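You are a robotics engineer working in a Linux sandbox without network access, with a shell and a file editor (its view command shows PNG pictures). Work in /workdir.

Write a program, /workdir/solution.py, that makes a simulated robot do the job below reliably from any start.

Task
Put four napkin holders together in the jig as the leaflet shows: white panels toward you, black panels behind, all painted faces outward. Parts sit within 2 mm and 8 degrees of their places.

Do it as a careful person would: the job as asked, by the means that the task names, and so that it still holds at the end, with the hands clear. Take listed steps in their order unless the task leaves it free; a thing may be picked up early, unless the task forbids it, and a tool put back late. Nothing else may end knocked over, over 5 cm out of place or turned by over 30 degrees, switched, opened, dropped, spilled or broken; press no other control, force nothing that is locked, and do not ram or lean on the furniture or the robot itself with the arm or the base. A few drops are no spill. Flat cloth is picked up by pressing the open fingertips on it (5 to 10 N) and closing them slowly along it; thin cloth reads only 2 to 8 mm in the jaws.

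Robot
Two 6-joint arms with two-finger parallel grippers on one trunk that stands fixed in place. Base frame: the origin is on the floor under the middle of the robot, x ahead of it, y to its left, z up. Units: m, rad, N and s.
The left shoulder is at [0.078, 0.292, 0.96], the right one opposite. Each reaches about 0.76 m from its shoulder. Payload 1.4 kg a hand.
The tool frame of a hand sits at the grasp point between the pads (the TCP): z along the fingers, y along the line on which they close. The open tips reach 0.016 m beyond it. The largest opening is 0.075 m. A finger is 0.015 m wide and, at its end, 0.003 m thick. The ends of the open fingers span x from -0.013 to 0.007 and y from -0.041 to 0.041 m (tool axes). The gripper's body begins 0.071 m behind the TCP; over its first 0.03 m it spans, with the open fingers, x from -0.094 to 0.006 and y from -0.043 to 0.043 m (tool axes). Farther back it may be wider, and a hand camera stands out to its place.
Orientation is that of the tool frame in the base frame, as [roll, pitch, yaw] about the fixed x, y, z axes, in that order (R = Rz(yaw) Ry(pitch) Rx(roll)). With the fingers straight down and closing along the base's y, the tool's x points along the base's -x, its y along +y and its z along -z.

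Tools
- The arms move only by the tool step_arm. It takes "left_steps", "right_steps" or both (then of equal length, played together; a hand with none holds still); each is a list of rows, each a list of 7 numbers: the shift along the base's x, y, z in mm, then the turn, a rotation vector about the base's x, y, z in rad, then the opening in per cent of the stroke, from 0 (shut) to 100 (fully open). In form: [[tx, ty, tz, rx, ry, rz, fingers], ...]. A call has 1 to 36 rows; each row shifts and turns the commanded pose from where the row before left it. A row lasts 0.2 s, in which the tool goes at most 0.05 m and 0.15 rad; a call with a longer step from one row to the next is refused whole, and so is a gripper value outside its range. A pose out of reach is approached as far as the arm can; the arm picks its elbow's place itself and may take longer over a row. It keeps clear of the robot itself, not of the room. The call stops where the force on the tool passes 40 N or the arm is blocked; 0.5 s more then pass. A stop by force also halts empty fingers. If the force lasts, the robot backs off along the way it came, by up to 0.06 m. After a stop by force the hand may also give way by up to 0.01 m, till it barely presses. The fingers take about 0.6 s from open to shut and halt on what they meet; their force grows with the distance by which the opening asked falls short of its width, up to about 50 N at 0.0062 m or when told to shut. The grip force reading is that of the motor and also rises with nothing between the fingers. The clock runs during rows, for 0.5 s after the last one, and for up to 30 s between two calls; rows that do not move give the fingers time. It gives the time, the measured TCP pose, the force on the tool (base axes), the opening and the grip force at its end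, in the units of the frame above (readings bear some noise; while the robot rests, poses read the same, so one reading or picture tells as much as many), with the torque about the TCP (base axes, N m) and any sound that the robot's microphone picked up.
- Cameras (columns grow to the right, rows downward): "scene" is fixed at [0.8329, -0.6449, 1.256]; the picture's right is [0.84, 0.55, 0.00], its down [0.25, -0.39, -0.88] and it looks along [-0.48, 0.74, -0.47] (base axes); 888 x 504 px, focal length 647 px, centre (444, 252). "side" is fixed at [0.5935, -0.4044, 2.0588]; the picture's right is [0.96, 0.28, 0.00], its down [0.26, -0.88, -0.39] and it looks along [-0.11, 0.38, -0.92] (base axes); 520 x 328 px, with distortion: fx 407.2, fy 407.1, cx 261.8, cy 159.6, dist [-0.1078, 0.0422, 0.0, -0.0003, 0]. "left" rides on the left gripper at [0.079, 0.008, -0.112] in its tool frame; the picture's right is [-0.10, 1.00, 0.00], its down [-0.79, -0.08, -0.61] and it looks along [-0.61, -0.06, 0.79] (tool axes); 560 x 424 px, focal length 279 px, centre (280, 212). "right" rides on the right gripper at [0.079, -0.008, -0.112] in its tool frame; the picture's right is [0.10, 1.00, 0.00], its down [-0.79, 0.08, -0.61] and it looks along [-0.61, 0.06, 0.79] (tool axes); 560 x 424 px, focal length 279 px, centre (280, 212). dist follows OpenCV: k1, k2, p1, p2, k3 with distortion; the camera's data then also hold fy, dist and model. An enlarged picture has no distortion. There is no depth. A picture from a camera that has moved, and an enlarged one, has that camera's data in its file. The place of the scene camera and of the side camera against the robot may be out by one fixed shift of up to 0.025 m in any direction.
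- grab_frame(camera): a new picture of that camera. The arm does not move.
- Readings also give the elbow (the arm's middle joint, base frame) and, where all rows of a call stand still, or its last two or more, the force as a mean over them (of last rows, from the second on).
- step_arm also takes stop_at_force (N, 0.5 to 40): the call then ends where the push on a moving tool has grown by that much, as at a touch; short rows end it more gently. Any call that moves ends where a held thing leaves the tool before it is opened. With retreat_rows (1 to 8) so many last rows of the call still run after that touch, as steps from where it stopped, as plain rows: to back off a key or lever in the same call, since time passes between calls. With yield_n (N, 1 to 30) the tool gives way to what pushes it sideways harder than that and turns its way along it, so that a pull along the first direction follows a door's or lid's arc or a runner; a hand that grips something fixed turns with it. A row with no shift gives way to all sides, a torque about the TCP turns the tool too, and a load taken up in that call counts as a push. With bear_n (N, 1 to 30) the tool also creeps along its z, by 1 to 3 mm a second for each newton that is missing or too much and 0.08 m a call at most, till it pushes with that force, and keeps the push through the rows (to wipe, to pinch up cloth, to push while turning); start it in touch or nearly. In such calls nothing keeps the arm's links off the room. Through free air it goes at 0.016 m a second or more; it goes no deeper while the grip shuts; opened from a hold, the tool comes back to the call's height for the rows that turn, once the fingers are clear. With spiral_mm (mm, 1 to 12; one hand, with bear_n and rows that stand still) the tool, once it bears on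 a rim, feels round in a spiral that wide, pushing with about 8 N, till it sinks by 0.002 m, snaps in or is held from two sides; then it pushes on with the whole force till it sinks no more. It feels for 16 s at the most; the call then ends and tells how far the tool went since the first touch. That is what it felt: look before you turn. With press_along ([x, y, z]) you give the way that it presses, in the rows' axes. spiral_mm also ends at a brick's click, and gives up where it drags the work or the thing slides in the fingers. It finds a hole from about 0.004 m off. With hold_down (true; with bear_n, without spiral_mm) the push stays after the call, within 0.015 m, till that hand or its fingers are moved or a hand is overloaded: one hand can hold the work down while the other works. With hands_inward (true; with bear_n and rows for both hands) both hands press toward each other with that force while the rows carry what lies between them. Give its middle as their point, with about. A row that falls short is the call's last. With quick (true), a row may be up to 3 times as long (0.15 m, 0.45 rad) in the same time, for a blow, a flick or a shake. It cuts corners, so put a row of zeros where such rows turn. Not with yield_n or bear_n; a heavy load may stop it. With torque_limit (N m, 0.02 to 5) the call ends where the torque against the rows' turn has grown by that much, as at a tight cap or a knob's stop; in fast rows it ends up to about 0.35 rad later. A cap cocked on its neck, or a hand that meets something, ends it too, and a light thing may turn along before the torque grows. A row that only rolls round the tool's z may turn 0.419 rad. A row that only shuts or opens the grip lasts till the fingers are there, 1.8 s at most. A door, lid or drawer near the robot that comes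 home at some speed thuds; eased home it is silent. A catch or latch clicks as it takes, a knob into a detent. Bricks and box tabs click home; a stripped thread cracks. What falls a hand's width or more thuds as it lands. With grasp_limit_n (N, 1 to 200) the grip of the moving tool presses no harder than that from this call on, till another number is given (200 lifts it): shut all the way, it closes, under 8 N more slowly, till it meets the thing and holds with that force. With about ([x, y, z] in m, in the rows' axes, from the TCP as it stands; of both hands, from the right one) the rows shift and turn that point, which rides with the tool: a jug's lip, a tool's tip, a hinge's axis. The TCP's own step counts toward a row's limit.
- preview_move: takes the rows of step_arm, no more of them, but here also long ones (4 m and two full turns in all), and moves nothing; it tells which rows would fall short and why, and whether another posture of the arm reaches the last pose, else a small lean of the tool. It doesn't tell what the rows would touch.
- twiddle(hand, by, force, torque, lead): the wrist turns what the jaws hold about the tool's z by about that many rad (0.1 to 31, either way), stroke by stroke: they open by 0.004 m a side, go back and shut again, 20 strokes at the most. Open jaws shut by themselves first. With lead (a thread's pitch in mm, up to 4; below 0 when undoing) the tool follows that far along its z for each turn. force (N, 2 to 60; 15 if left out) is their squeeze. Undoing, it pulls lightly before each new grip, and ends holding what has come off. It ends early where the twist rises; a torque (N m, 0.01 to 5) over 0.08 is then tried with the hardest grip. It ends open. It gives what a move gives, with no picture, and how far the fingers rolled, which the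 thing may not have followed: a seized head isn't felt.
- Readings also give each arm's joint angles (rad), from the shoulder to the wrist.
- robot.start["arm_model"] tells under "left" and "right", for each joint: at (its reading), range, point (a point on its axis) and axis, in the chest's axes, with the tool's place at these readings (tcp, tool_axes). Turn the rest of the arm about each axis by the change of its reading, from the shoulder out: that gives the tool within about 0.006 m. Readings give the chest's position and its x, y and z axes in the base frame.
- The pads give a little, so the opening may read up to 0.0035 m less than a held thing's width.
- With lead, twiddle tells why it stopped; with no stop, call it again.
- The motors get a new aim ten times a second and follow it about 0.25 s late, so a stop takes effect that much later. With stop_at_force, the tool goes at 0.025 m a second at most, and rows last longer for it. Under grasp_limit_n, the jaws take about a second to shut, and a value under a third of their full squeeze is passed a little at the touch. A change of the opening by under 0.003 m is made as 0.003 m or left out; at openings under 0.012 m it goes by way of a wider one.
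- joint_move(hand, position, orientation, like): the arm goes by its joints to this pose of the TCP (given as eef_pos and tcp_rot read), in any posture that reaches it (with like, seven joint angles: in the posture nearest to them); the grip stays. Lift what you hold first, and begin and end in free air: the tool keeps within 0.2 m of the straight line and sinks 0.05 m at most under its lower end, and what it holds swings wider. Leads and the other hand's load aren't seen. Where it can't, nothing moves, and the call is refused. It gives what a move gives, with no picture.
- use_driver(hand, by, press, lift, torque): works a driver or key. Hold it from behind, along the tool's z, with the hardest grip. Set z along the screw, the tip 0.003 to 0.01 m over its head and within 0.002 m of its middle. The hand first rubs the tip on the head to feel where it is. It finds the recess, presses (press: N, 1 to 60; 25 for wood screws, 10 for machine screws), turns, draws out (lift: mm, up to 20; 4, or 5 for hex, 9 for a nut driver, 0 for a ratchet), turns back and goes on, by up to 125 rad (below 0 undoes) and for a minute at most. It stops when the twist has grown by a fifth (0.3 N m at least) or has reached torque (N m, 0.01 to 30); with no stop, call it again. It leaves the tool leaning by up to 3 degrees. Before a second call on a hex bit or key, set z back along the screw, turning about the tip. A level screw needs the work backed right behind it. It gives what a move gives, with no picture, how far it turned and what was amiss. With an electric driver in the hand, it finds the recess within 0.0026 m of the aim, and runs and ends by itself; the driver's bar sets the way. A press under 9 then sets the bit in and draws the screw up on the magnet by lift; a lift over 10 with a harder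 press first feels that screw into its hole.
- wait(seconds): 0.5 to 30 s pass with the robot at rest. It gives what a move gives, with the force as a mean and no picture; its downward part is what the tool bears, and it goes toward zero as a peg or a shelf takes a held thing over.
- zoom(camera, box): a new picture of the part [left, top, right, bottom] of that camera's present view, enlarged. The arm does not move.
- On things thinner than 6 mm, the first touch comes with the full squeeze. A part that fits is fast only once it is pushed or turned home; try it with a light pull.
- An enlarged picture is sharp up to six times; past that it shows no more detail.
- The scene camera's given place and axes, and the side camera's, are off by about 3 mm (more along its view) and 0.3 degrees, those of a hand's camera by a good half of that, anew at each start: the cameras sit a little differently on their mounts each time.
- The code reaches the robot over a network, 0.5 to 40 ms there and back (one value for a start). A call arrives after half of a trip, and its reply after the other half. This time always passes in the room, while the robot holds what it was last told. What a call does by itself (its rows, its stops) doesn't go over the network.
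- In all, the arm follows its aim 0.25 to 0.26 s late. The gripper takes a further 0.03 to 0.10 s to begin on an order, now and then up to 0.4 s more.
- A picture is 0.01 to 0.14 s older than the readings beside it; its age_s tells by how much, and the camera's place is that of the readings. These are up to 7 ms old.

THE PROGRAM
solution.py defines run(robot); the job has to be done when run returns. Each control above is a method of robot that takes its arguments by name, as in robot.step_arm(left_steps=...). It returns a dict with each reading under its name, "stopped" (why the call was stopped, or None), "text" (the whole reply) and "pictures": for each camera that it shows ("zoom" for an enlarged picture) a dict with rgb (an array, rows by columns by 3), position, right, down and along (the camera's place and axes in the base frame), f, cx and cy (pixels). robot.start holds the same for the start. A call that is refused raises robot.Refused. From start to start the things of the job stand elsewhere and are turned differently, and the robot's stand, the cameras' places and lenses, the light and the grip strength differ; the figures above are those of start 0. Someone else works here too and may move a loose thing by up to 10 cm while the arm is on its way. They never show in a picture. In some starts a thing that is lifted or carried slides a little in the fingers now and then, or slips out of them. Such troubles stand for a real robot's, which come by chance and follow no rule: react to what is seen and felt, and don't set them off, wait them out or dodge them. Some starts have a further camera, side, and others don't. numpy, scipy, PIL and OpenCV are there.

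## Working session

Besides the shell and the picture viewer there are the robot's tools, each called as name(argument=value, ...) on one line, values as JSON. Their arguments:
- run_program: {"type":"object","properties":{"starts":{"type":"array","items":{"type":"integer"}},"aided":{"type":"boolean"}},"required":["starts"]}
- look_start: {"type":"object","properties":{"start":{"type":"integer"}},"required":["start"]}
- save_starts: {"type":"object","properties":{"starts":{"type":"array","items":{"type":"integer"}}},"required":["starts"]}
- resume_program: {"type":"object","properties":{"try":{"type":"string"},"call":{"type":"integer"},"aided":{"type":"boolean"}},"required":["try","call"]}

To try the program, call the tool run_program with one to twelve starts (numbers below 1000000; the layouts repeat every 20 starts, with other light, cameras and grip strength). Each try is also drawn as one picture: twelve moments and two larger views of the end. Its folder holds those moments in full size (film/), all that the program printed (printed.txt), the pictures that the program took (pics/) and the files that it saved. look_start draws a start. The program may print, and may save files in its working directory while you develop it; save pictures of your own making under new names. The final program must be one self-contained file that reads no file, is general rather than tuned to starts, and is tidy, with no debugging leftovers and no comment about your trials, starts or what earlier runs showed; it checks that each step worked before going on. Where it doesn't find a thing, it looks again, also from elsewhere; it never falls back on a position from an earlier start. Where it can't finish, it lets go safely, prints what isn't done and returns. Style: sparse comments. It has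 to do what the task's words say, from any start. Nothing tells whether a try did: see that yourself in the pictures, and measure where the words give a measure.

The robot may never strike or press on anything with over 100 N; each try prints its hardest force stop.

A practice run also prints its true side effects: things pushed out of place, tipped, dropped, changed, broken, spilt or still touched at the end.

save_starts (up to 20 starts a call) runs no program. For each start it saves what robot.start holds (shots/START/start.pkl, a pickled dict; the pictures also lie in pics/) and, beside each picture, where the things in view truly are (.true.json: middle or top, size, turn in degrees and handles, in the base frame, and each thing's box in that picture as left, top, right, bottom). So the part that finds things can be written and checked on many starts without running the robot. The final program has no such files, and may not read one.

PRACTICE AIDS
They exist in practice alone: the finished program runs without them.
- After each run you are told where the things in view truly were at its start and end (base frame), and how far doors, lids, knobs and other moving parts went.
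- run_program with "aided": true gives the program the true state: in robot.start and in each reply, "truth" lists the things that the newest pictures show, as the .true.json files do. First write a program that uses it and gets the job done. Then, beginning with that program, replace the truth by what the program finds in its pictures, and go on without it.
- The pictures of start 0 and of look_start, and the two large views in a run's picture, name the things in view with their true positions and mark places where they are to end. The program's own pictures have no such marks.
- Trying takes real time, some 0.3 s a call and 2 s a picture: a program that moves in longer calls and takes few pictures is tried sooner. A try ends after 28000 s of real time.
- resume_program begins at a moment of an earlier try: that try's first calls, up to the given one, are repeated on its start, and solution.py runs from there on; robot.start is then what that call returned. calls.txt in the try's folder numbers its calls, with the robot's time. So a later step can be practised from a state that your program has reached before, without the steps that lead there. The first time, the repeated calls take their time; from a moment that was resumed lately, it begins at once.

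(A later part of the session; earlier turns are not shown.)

View /workdir/v/sc0.png

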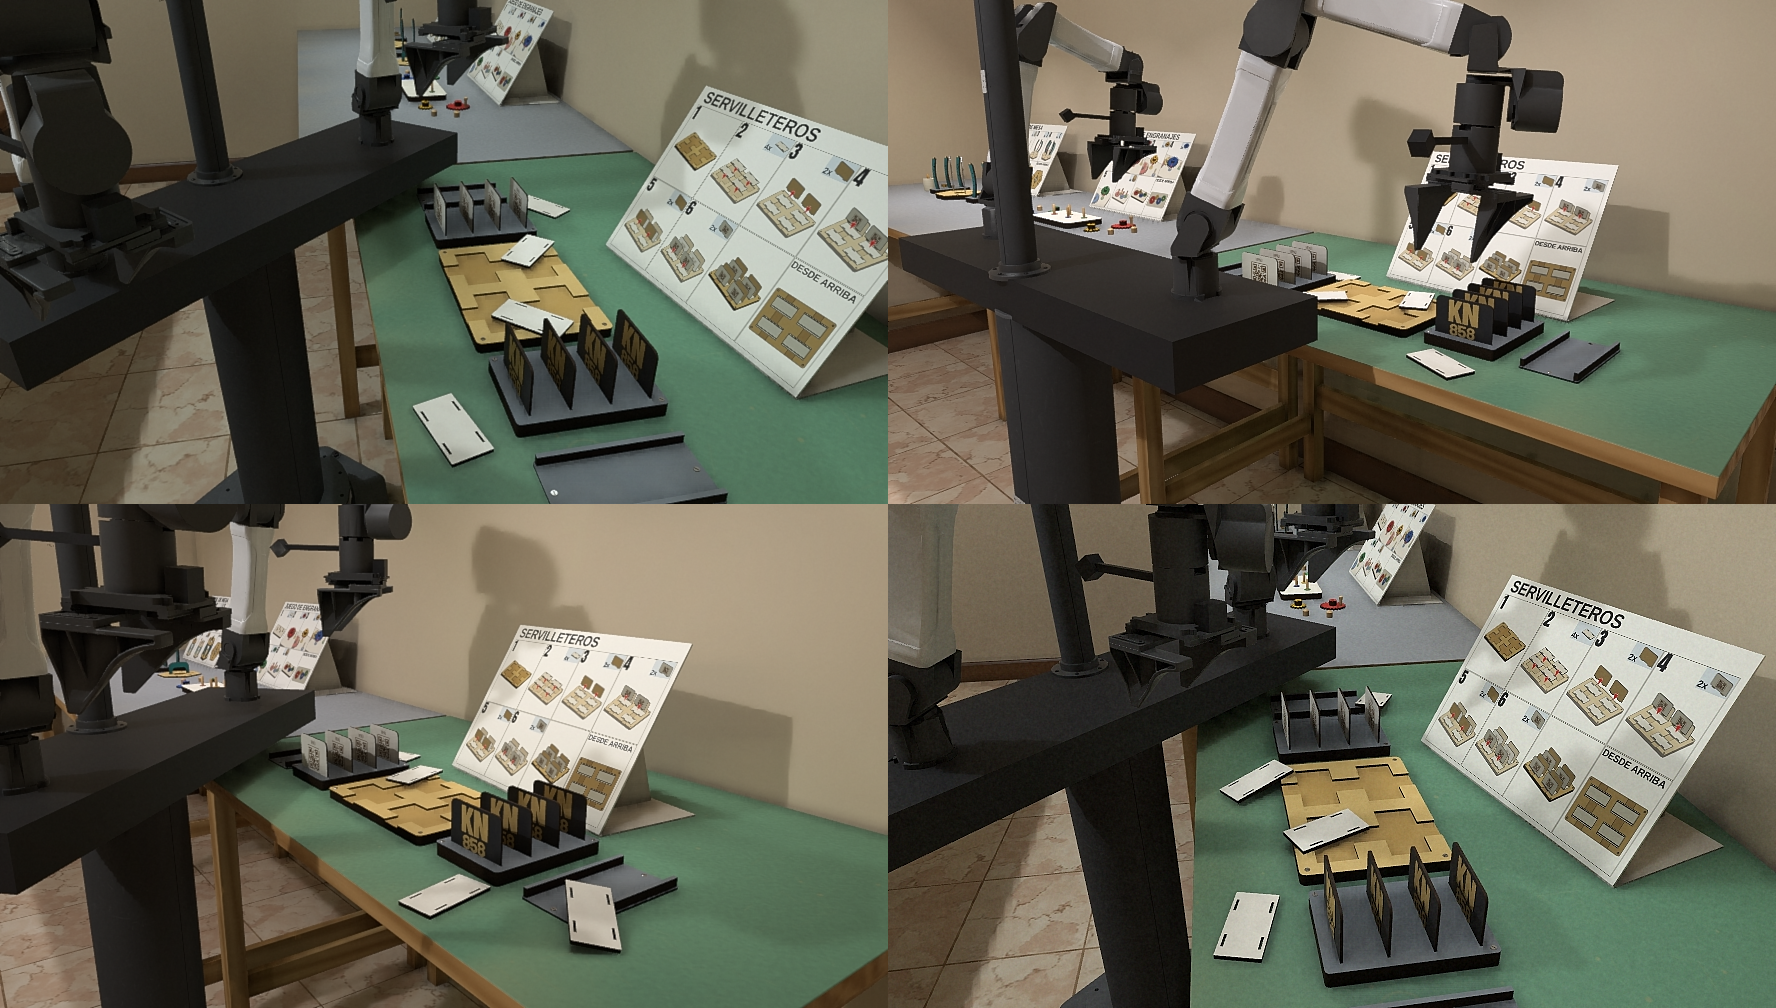

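View /workdir/v/leaf.png

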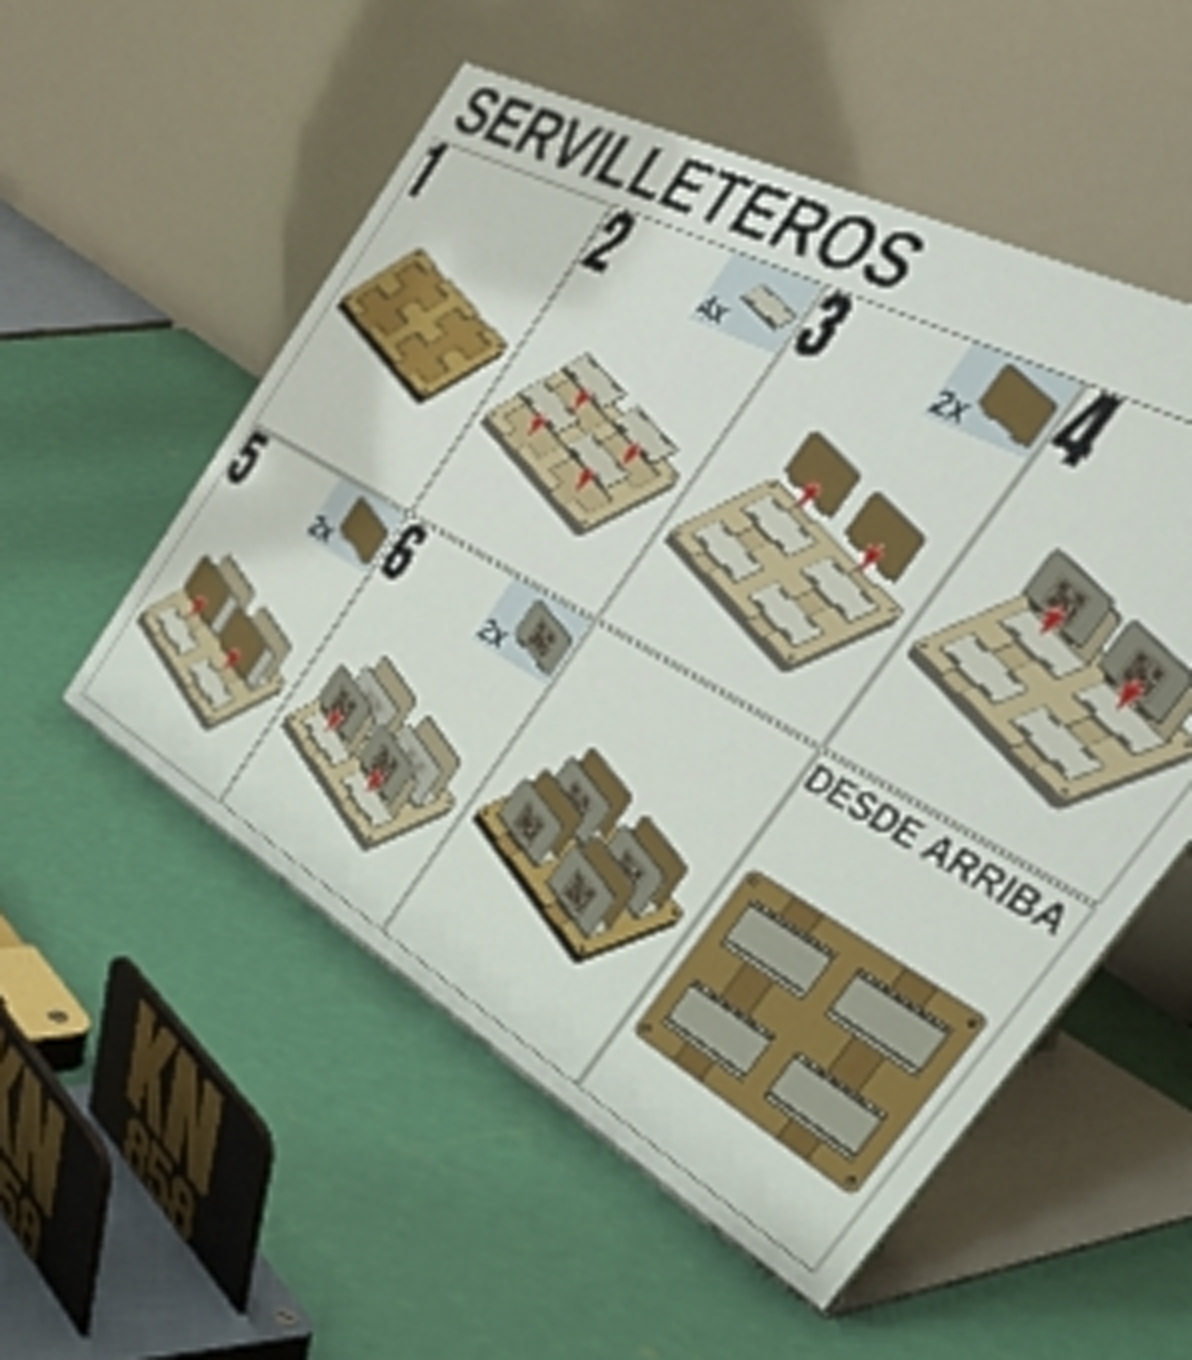

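View /workdir/v/sc1.png

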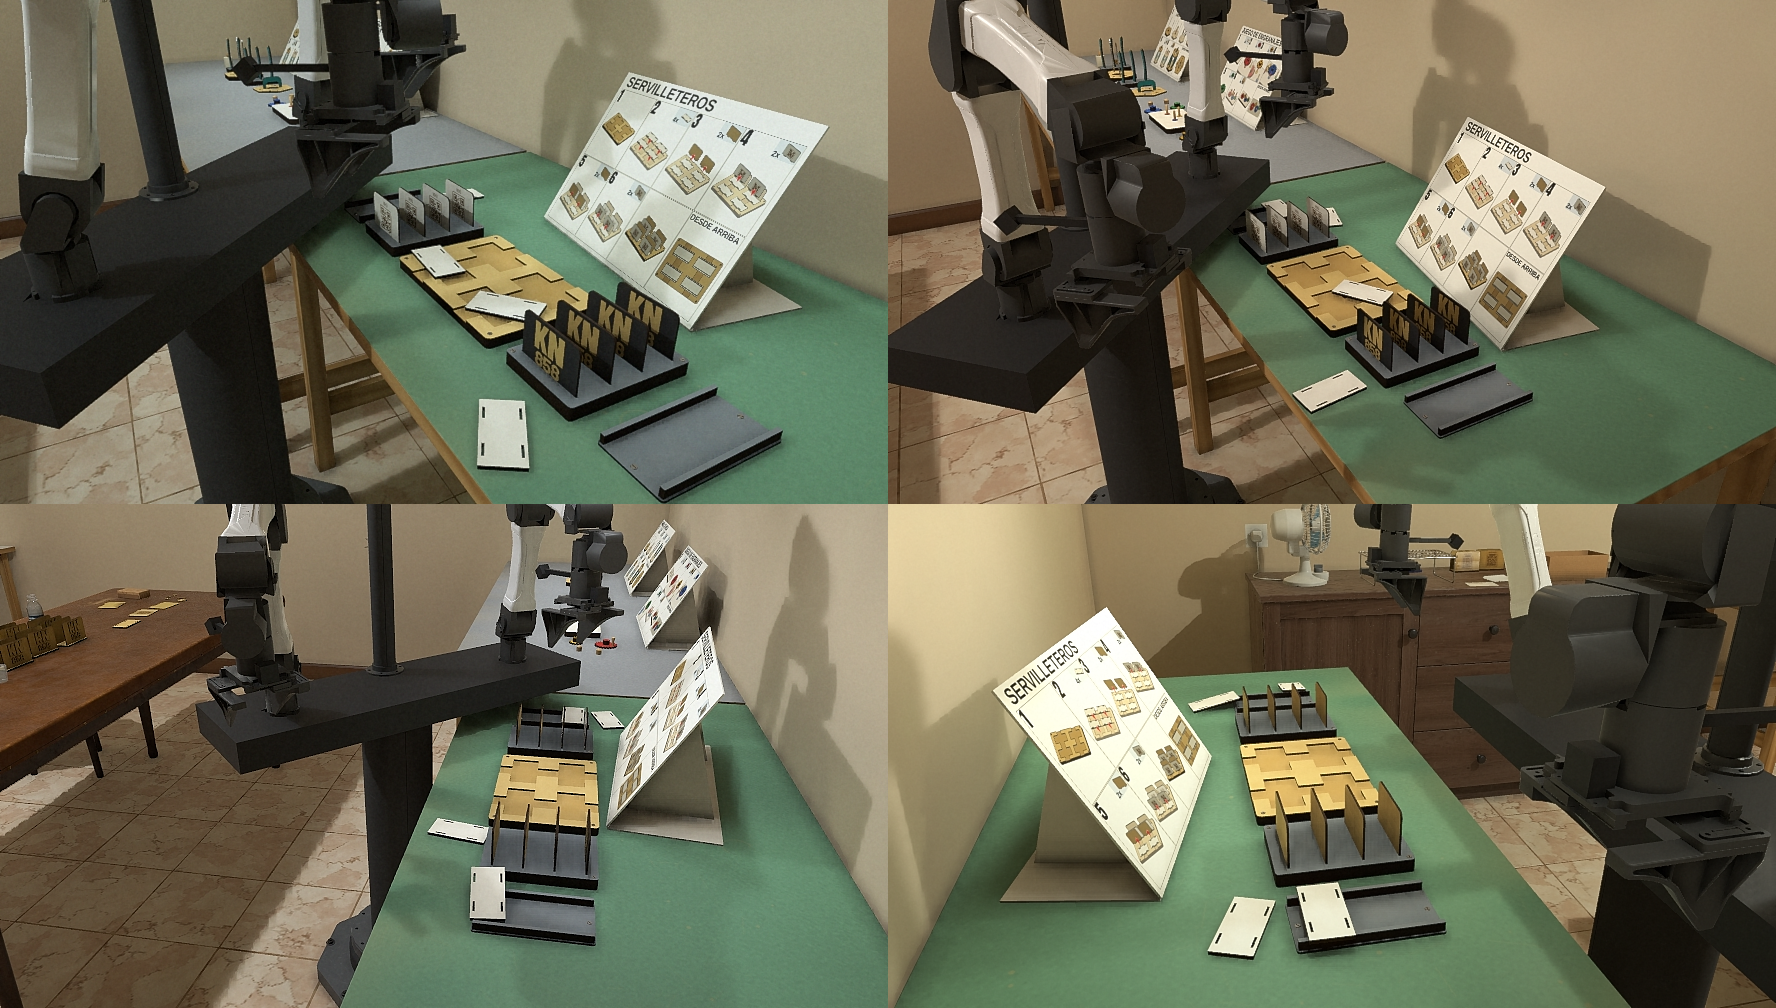

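View /workdir/v/sc2.png

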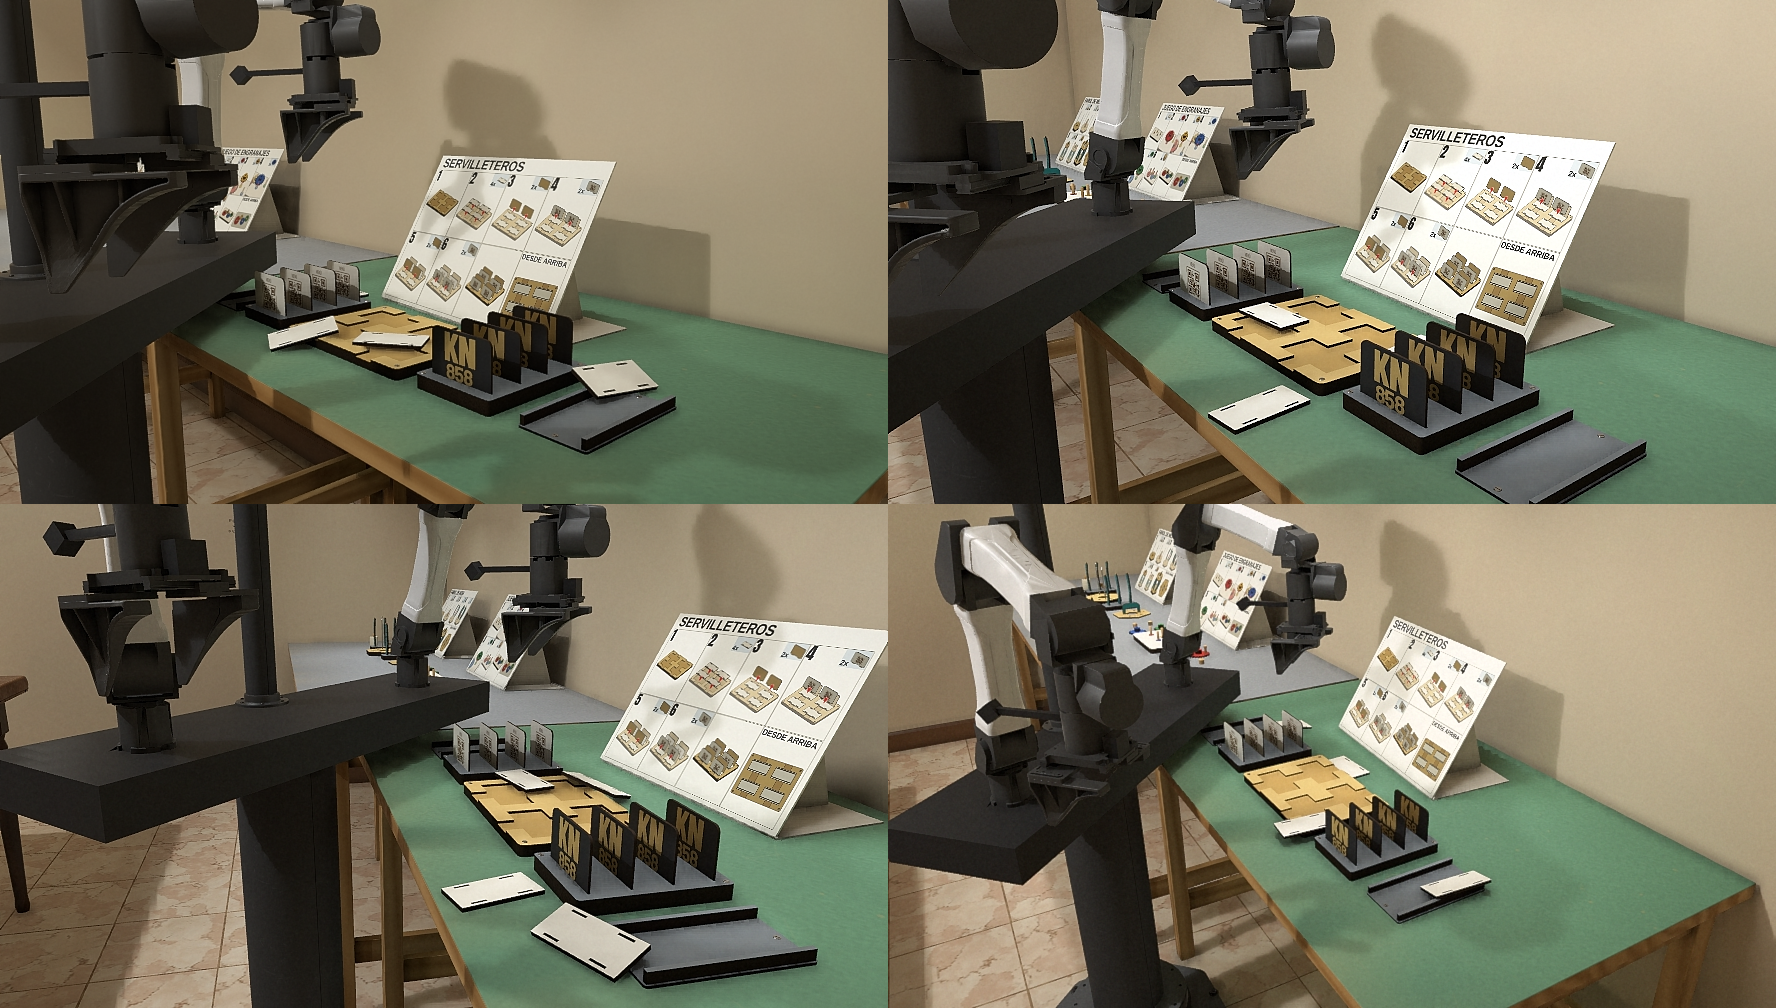

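View /workdir/v/sc3.png

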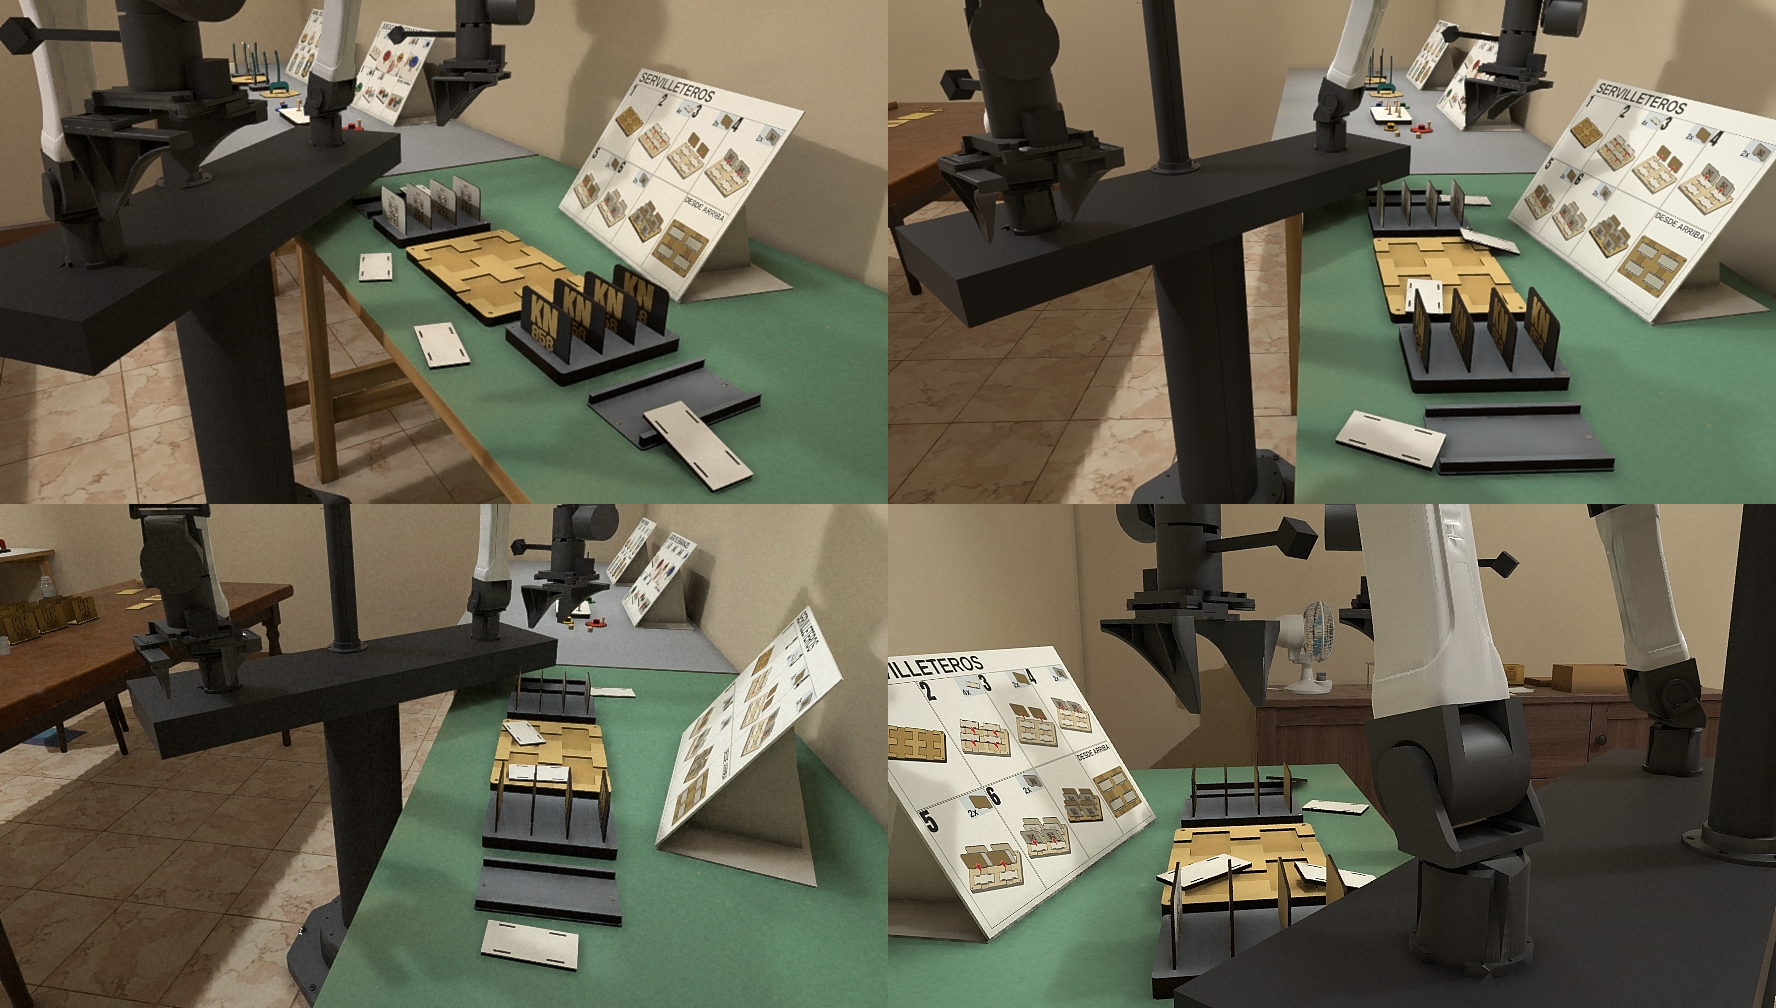

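View /workdir/v/sc4.png

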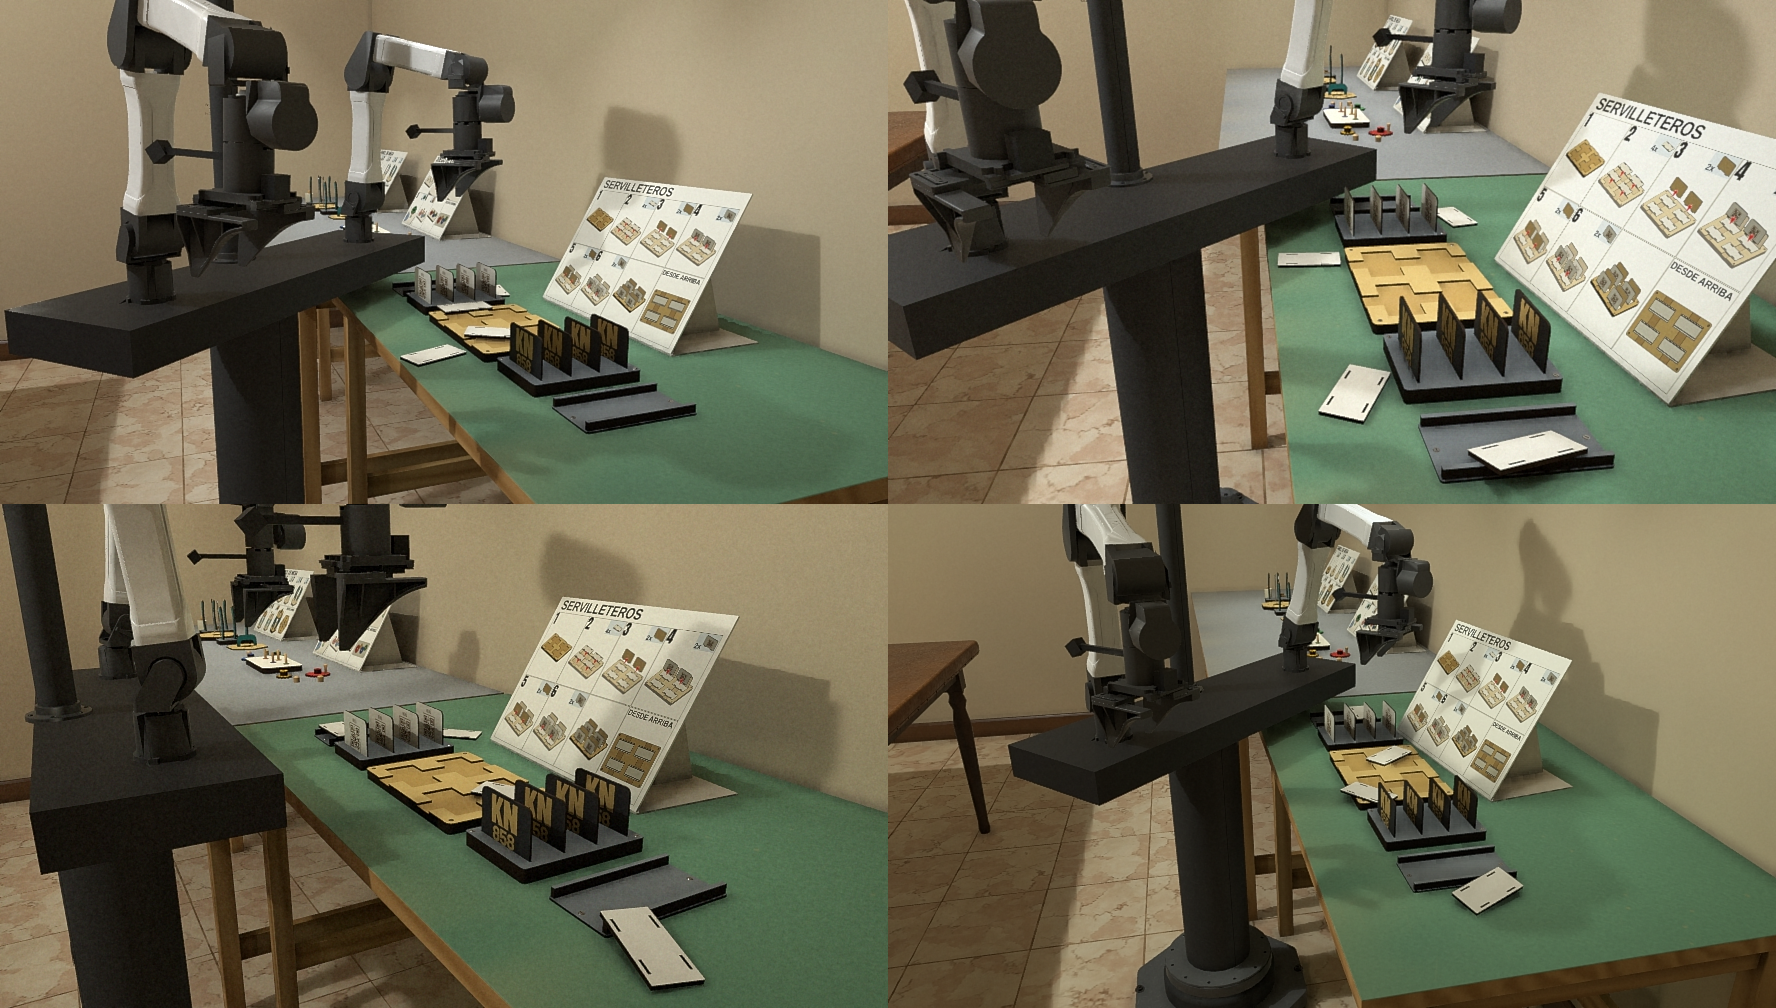

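```bash
cd /workdir; python3 -c "
import json,glob,pickle
for i in range(20):
    T={}
    for f in glob.glob(f'shots/{i}/pics/*.true.json'):
        for t in json.load(open(f))['things']:
            T[(t['name'],tuple(t['centre']))]=t
    s=pickle.load(open(f'shots/{i}/start.pkl','rb'))
    print('==',i,list(s['pictures']),s['left_eef_pos'],s['right_eef_pos'],s['chest position'],s['pictures']['scene']['position'])
    for n in ['white panel','black panel']:
        L=sorted([t for k,t in T.items() if k[0]==n],key=lambda t:t['centre'][0])
        print('  ',n,len(L),L[0]['centre'],L[-1]['centre'],[t['yaw'] for t in L])
    for k,t in T.items():
        if 'panel' not in k[0]: print('  ',t['name'],t['centre'],t['yaw'],t['tilt'],t['foot_top_z'])
"
```

```text
== 0 ['scene', 'right', 'left', 'side'] [0.2807, 0.1826, 1.0252] [0.2924, -0.409, 0.955] [-0.0, -0.0, 0.96] [ 0.8329 -0.6449  1.256 ]
   white panel 4 [0.257, 0.229, 0.783] [0.358, 0.33, 0.783] [-45.0, -45.0, -45.0, -45.0]
   black panel 4 [0.582, -0.097, 0.783] [0.683, 0.005, 0.783] [-45.0, -45.0, -45.0, -45.0]
   white base [0.36, 0.429, 0.743] 169.0 0 [0.74, 0.745]
   white base [0.436, 0.22, 0.759] -88.0 0 [0.756, 0.761]
   white base [0.533, 0.041, 0.759] 179.0 0 [0.756, 0.762]
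   white base [0.547, -0.182, 0.743] -30.0 0 [0.74, 0.745]
== 1 ['scene', 'right', 'left', 'side'] [0.3148, 0.3475, 0.9538] [0.1869, -0.6282, 0.9588] [-0.0, 0.0, 0.96] [-0.5155 -1.0339  1.139 ]
   white panel 4 [0.393, -0.07, 0.783] [0.537, -0.07, 0.783] [-90.0, -90.0, -90.0, -90.0]
   black panel 4 [0.392, -0.53, 0.783] [0.536, -0.53, 0.783] [-90.0, -90.0, -90.0, -90.0]
   white base [0.411, -0.213, 0.759] 137.0 0 [0.756, 0.762]
   white base [0.588, -0.099, 0.743] 98.0 0 [0.74, 0.745]
   white base [0.311, -0.54, 0.743] -111.0 0 [0.74, 0.745]
   white base [0.512, -0.364, 0.759] -156.0 0 [0.756, 0.761]
== 2 ['scene', 'right', 'left', 'side'] [0.2954, 0.1555, 1.0177] [0.274, -0.4403, 1.0024] [-0.0001, 0.0001, 0.9601] [ 0.6831 -0.9774  1.1074]
   white panel 4 [0.257, 0.158, 0.783] [0.358, 0.26, 0.783] [-45.0, -45.0, -45.0, -45.0]
   black panel 4 [0.582, -0.168, 0.783] [0.683, -0.066, 0.783] [-45.0, -45.0, -45.0, -45.0]
   white base [0.437, 0.162, 0.759] -116.0 0 [0.756, 0.762]
   white base [0.354, 0.347, 0.743] -23.0 0 [0.74, 0.745]
   white base [0.559, -0.26, 0.743] -125.0 0 [0.74, 0.745]
   white base [0.72, -0.305, 0.756] -87.0 14 [0.74, 0.772]
   leaflet [0.688, 0.185, 0.873] -52.0 0 [0.74, 1.005]
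== 3 ['scene', 'right', 'left', 'side'] [0.2916, 0.1618, 1.025] [0.3098, -0.1253, 0.9586] [-0.0002, -0.0, 0.9601] [ 0.8783 -0.6063  1.2577]
   white panel 4 [0.257, 0.158, 0.783] [0.358, 0.26, 0.783] [-45.0, -45.0, -45.0, -45.0]
   black panel 4 [0.582, -0.168, 0.783] [0.683, -0.066, 0.783] [-45.0, -45.0, -45.0, -45.0]
   white base [0.307, 0.026, 0.753] 76.0 10 [0.74, 0.765]
   white base [0.284, 0.385, 0.751] 110.0 10 [0.74, 0.762]
   white base [0.472, -0.026, 0.759] 69.0 0 [0.756, 0.761]
   white base [0.495, -0.204, 0.743] 119.0 0 [0.74, 0.745]
   leaflet [0.663, 0.278, 0.873] -29.0 0 [0.74, 1.005]
== 4 ['scene', 'right', 'left', 'side'] [0.2931, 0.1594, 1.0036] [0.3073, -0.13, 0.9584] [-0.0, 0.0, 0.9599] [ 0.6389 -0.7447  1.1975]
   white panel 4 [0.257, 0.158, 0.783] [0.358, 0.26, 0.783] [-45.0, -45.0, -45.0, -45.0]
   black panel 4 [0.582, -0.168, 0.783] [0.683, -0.066, 0.783] [-45.0, -45.0, -45.0, -45.0]
   white base [0.375, 0.072, 0.759] -50.0 0 [0.756, 0.762]
   white base [0.315, 0.405, 0.743] -137.0 0 [0.74, 0.745]
   white base [0.505, -0.034, 0.758] 169.0 4 [0.752, 0.764]
   white base [0.549, -0.263, 0.743] 103.0 0 [0.74, 0.745]
== 5 ['scene', 'right', 'left', 'side'] [0.2847, 0.1759, 1.0216] [0.2866, -0.4222, 0.9573] [0.0002, 0.0, 0.9598] [ 0.7469 -1.0105  1.3954]
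   white panel 4 [0.221, 0.193, 0.783] [0.323, 0.295, 0.783] [-45.0, -45.0, -45.0, -45.0]
   black panel 4 [0.546, -0.133, 0.783] [0.648, -0.031, 0.783] [-45.0, -45.0, -45.0, -45.0]
   white base [0.314, 0.396, 0.743] 119.0 0 [0.74, 0.745]
   white base [0.202, 0.379, 0.758] -47.0 0 [0.755, 0.76]
   white base [0.483, 0.052, 0.759] 167.0 0 [0.756, 0.762]
   white base [0.501, -0.219, 0.743] 51.0 0 [0.74, 0.745]
== 6 ['scene', 'right', 'left', 'side'] [0.3336, 0.2099, 0.9897] [0.2759, -0.4431, 0.9578] [0.0001, -0.0, 0.96] [ 1.3095 -0.7832  1.37  ]
   white panel 4 [0.257, 0.158, 0.783] [0.358, 0.26, 0.783] [-45.0, -45.0, -45.0, -45.0]
   black panel 4 [0.582, -0.168, 0.783] [0.683, -0.066, 0.783] [-45.0, -45.0, -45.0, -45.0]
   white base [0.277, 0.419, 0.743] 151.0 0 [0.74, 0.745]
   white base [0.238, 0.344, 0.758] -47.0 0 [0.755, 0.76]
   white base [0.667, -0.25, 0.756] 142.0 11 [0.743, 0.769]
   white base [0.487, -0.169, 0.743] -145.0 0 [0.74, 0.745]
   leaflet [0.567, 0.269, 0.873] -51.0 0 [0.74, 1.005]
== 7 ['scene', 'right', 'left', 'side'] [0.3155, 0.3473, 0.9536] [0.1862, -0.6293, 0.9578] [0.0, -0.0002, 0.9599] [0.6497 0.7143 1.24  ]
   white panel 4 [0.393, -0.07, 0.783] [0.537, -0.07, 0.783] [-90.0, -90.0, -90.0, -90.0]
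   black panel 4 [0.392, -0.53, 0.783] [0.536, -0.53, 0.783] [-90.0, -90.0, -90.0, -90.0]
   white base [0.602, 0.063, 0.743] -112.0 0 [0.74, 0.745]
   white base [0.511, 0.075, 0.758] -92.0 0 [0.755, 0.76]
   white base [0.415, -0.758, 0.751] -91.0 10 [0.74, 0.762]
   white base [0.59, -0.693, 0.751] -169.0 9 [0.74, 0.761]
== 8 ['scene', 'right', 'left', 'side'] [0.2853, 0.1733, 1.0198] [0.2884, -0.4244, 0.9566] [0.0, -0.0001, 0.9601] [ 0.576  -0.9037  1.0565]
   white panel 4 [0.221, 0.193, 0.783] [0.323, 0.295, 0.783] [-45.0, -45.0, -45.0, -45.0]
   black panel 4 [0.546, -0.133, 0.783] [0.648, -0.031, 0.783] [-45.0, -45.0, -45.0, -45.0]
   white base [0.307, 0.067, 0.757] -162.0 16 [0.74, 0.775]
   white base [0.303, 0.396, 0.743] -46.0 0 [0.74, 0.745]
   white base [0.443, 0.033, 0.759] 170.0 0 [0.756, 0.761]
   white base [0.731, -0.106, 0.757] -145.0 24 [0.74, 0.773]
   leaflet [0.591, 0.261, 0.873] -50.0 0 [0.74, 1.005]
== 9 ['scene', 'right', 'left', 'side'] [0.3347, 0.2102, 0.9582] [0.2758, -0.443, 0.9574] [0.0, -0.0001, 0.96] [ 0.6036 -0.8229  1.099 ]
   white panel 4 [0.257, 0.158, 0.783] [0.358, 0.26, 0.783] [-45.0, -45.0, -45.0, -45.0]
   black panel 4 [0.582, -0.168, 0.783] [0.683, -0.066, 0.783] [-45.0, -45.0, -45.0, -45.0]
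   white base [0.329, 0.384, 0.743] -72.0 0 [0.74, 0.745]
   white base [0.397, 0.09, 0.759] 140.0 0 [0.756, 0.762]
   white base [0.598, -0.015, 0.759] -125.0 0 [0.756, 0.762]
   white base [0.44, -0.157, 0.743] 51.0 0 [0.74, 0.745]
   leaflet [0.668, 0.261, 0.873] -48.0 0 [0.74, 1.005]
== 10 ['scene', 'right', 'left', 'side'] [0.3527, 0.1787, 0.9583] [0.2744, -0.4405, 0.987] [0.0, -0.0001, 0.9601] [ 0.8398 -0.8339  1.0816]
   white panel 4 [0.257, 0.158, 0.783] [0.358, 0.26, 0.783] [-45.0, -45.0, -45.0, -45.0]
   black panel 4 [0.582, -0.168, 0.783] [0.683, -0.066, 0.783] [-45.0, -45.0, -45.0, -45.0]
   white base [0.491, 0.172, 0.756] 164.0 17 [0.74, 0.773]
   white base [0.389, 0.126, 0.759] 146.0 0 [0.756, 0.761]
   white base [0.517, -0.22, 0.743] 57.0 0 [0.74, 0.745]
   white base [0.644, -0.275, 0.75] 159.0 18 [0.74, 0.76]
   leaflet [0.651, 0.319, 0.873] -39.0 0 [0.74, 1.005]
== 11 ['scene', 'right', 'left', 'side'] [0.3579, 0.2255, 0.9584] [0.2751, -0.4419, 0.9573] [-0.0001, -0.0, 0.9599] [ 0.8334 -1.1448  1.4078]
   white panel 4 [0.257, 0.158, 0.783] [0.358, 0.26, 0.783] [-45.0, -45.0, -45.0, -45.0]
   black panel 4 [0.582, -0.168, 0.783] [0.683, -0.066, 0.783] [-45.0, -45.0, -45.0, -45.0]
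   white base [0.506, 0.185, 0.743] 138.0 0 [0.74, 0.745]
   white base [0.316, 0.363, 0.752] -131.0 10 [0.74, 0.764]
   white base [0.78, -0.207, 0.754] -141.0 16 [0.743, 0.765]
   white base [0.497, -0.1, 0.759] -140.0 0 [0.756, 0.762]
   leaflet [0.64, 0.308, 0.873] -49.0 0 [0.74, 1.005]
== 12 ['scene', 'right', 'left', 'side'] [0.3477, 0.1873, 0.9582] [0.2744, -0.44, 1.0107] [0.0001, -0.0, 0.96] [ 0.7037 -0.9027  1.1948]
   white panel 4 [0.257, 0.158, 0.783] [0.358, 0.26, 0.783] [-45.0, -45.0, -45.0, -45.0]
   black panel 4 [0.582, -0.168, 0.783] [0.683, -0.066, 0.783] [-45.0, -45.0, -45.0, -45.0]
   white base [0.281, 0.016, 0.743] -67.0 0 [0.74, 0.745]
   white base [0.238, 0.344, 0.758] -47.0 0 [0.755, 0.76]
   white base [0.756, -0.299, 0.752] -47.0 11 [0.74, 0.765]
   white base [0.455, -0.18, 0.743] 121.0 0 [0.74, 0.745]
   leaflet [0.703, 0.261, 0.873] -57.0 0 [0.74, 1.005]
== 13 ['scene', 'right', 'left', 'side'] [0.3538, 0.3723, 0.958] [0.3027, -0.3869, 0.9579] [-0.0, -0.0001, 0.9599] [ 0.9232 -0.6094  1.1783]
   white panel 4 [0.221, 0.264, 0.783] [0.323, 0.366, 0.783] [-45.0, -45.0, -45.0, -45.0]
   black panel 4 [0.546, -0.062, 0.783] [0.648, 0.04, 0.783] [-45.0, -45.0, -45.0, -45.0]
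   white base [0.43, 0.305, 0.756] 40.0 15 [0.74, 0.773]
   white base [0.262, 0.497, 0.744] 41.0 2 [0.74, 0.749]
   white base [0.61, -0.199, 0.745] 18.0 2 [0.74, 0.749]
   white base [0.47, 0.056, 0.759] 125.0 0 [0.756, 0.762]
   leaflet [0.606, 0.424, 0.873] -35.0 0 [0.74, 1.005]
== 14 ['scene', 'right', 'left', 'side'] [0.3062, 0.248, 0.9583] [0.3032, -0.3877, 0.9556] [-0.0002, 0.0001, 0.96] [ 1.0931 -0.5342  1.2082]
   white panel 4 [0.221, 0.264, 0.783] [0.323, 0.366, 0.783] [-45.0, -45.0, -45.0, -45.0]
   black panel 4 [0.546, -0.062, 0.783] [0.648, 0.04, 0.783] [-45.0, -45.0, -45.0, -45.0]
   white base [0.353, 0.161, 0.759] -22.0 0 [0.756, 0.761]
   white base [0.271, 0.511, 0.743] -131.0 0 [0.74, 0.745]
   white base [0.753, -0.19, 0.743] 41.0 0 [0.74, 0.745]
   white base [0.491, 0.072, 0.759] -131.0 0 [0.756, 0.762]
   leaflet [0.697, 0.302, 0.873] -60.0 0 [0.74, 1.005]
== 15 ['scene', 'right', 'left', 'side'] [0.3356, 0.2096, 0.9825] [0.3139, -0.1175, 0.9892] [0.0002, -0.0002, 0.9599] [-0.0801  0.6387  1.0508]
   white panel 4 [0.257, 0.158, 0.783] [0.358, 0.26, 0.783] [-45.0, -45.0, -45.0, -45.0]
   black panel 4 [0.582, -0.168, 0.783] [0.683, -0.066, 0.783] [-45.0, -45.0, -45.0, -45.0]
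   white base [0.333, 0.041, 0.757] 53.0 16 [0.74, 0.775]
   white base [0.471, 0.118, 0.759] -94.0 0 [0.756, 0.761]
   white base [0.708, -0.32, 0.755] -68.0 14 [0.74, 0.77]
   white base [0.545, -0.247, 0.743] -162.0 0 [0.74, 0.745]
   leaflet [0.714, 0.203, 0.873] -62.0 0 [0.74, 1.005]
== 16 ['scene', 'right', 'left', 'side'] [0.3033, 0.2547, 0.9831] [0.2926, -0.4085, 0.9566] [0.0001, -0.0001, 0.9601] [ 0.8646 -1.0486  1.1166]
   white panel 4 [0.257, 0.229, 0.783] [0.358, 0.33, 0.783] [-45.0, -45.0, -45.0, -45.0]
   black panel 4 [0.582, -0.097, 0.783] [0.683, 0.005, 0.783] [-45.0, -45.0, -45.0, -45.0]
   white base [0.363, 0.199, 0.759] -135.0 0 [0.756, 0.762]
   white base [0.344, 0.421, 0.743] -57.0 0 [0.74, 0.745]
   white base [0.411, -0.051, 0.743] -117.0 0 [0.74, 0.745]
   white base [0.477, 0.06, 0.759] -166.0 0 [0.756, 0.761]
   leaflet [0.683, 0.326, 0.873] -44.0 0 [0.74, 1.005]
== 17 ['scene', 'right', 'left', 'side'] [0.3455, 0.2868, 0.9582] [0.3024, -0.3872, 0.956] [-0.0, 0.0, 0.96] [ 0.9117 -0.682   1.1846]
   white panel 4 [0.221, 0.264, 0.783] [0.323, 0.366, 0.783] [-45.0, -45.0, -45.0, -45.0]
   black panel 4 [0.546, -0.062, 0.783] [0.648, 0.04, 0.783] [-45.0, -45.0, -45.0, -45.0]
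   white base [0.239, 0.13, 0.743] 40.0 0 [0.74, 0.745]
   white base [0.322, 0.462, 0.743] 145.0 0 [0.74, 0.745]
   white base [0.525, -0.134, 0.743] 107.0 0 [0.74, 0.745]
   white base [0.723, -0.132, 0.756] 61.0 15 [0.743, 0.768]
   leaflet [0.702, 0.256, 0.873] -39.0 0 [0.74, 1.005]
== 18 ['scene', 'right', 'left', 'side'] [0.315, 0.3478, 0.954] [0.2486, -0.3772, 1.0007] [0.0001, -0.0, 0.96] [-0.0218 -1.1486  1.103 ]
   white panel 4 [0.393, -0.07, 0.783] [0.537, -0.07, 0.783] [-90.0, -90.0, -90.0, -90.0]
   black panel 4 [0.392, -0.53, 0.783] [0.536, -0.53, 0.783] [-90.0, -90.0, -90.0, -90.0]
   white base [0.419, 0.075, 0.758] -88.0 0 [0.755, 0.76]
   white base [0.623, -0.012, 0.743] -46.0 0 [0.74, 0.745]
   white base [0.394, -0.76, 0.751] -106.0 9 [0.74, 0.762]
   white base [0.499, -0.385, 0.759] 121.0 0 [0.756, 0.762]
== 19 ['scene', 'right', 'left', 'side'] [0.3477, 0.1864, 0.9584] [0.2756, -0.4425, 0.957] [0.0001, 0.0001, 0.9601] [ 1.092  -1.1305  1.329 ]
   white panel 4 [0.257, 0.158, 0.783] [0.358, 0.26, 0.783] [-45.0, -45.0, -45.0, -45.0]
   black panel 4 [0.582, -0.168, 0.783] [0.683, -0.066, 0.783] [-45.0, -45.0, -45.0, -45.0]
   white base [0.436, 0.117, 0.759] -99.0 0 [0.756, 0.761]
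   white base [0.238, 0.344, 0.758] -47.0 0 [0.755, 0.76]
   white base [0.495, -0.075, 0.759] 173.0 0 [0.756, 0.762]
   white base [0.803, -0.261, 0.751] 69.0 11 [0.74, 0.762]
   leaflet [0.582, 0.251, 0.873] -37.0 0 [0.74, 1.005]
```

```bash
cd /workdir; cat > solution.py <<'EOF'
import numpy as np, time, pickle, os
from scipy.spatial.transform import Rotation as Rot
def show(r,tag):
    print('---',tag, time.time()); print(r['text']); print({k:v['rgb'].shape for k,v in r.get('pictures',{}).items()}, list(r.keys()))
def run(robot):
    print(os.getcwd(), dir(robot))
    show(robot.start,'start')
    r=robot.step_arm(right_steps=[[0,0,0,0,0,0,100]]*2); show(r,'still')
    r=robot.step_arm(right_steps=[[0,0,0,0,0,0,100]]*2); show(r,'still')
    r=robot.preview_move(right_steps=[[200,300,0,0,0,0,100],[400,0,0,0,0,0,100]]); show(r,'preview')
    r=robot.step_arm(right_steps=[[21,33,-2,0,0,0,100]]*10); show(r,'move')
    r=robot.wait(seconds=1); show(r,'wait')
    r=robot.grab_frame(camera='right'); show(r,'grab')
    r=robot.zoom(camera='right',box=[180,60,380,260]); show(r,'zoom'); print({k:v for k,v in r['pictures']['zoom'].items() if k!='rgb'})
    r=robot.zoom(camera='right',box=[140,0,420,212]); show(r,'zoom'); print({k:v for k,v in r['pictures']['zoom'].items() if k!='rgb'})
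    r=robot.zoom(camera='right',box=[240,100,300,130]); show(r,'zoom'); print({k:v for k,v in r['pictures']['zoom'].items() if k!='rgb'})
    r=robot.zoom(camera='right',box=[0,0,560,424]); show(r,'zoom'); print({k:v for k,v in r['pictures']['zoom'].items() if k!='rgb'})
    r=robot.zoom(camera='side',box=[200,100,400,300]); show(r,'zoom'); print({k:v for k,v in r['pictures']['zoom'].items() if k!='rgb'})
    r=robot.zoom(camera='scene',box=[500,150,740,300]); show(r,'zoom'); print({k:v for k,v in r['pictures']['zoom'].items() if k!='rgb'})
    for d in [1,1,1,1,1,1,-1,-1,-1,-1,-1,-1]:
        r=robot.step_arm(right_steps=[[d,d,d,0,0,0,100]]); print(r['time_s'],r['right_eef_pos'],r['right_joint angles'],r['right_ft_force'])
    print(r.get('truth'))
EOF
```

```text
(no output)
```

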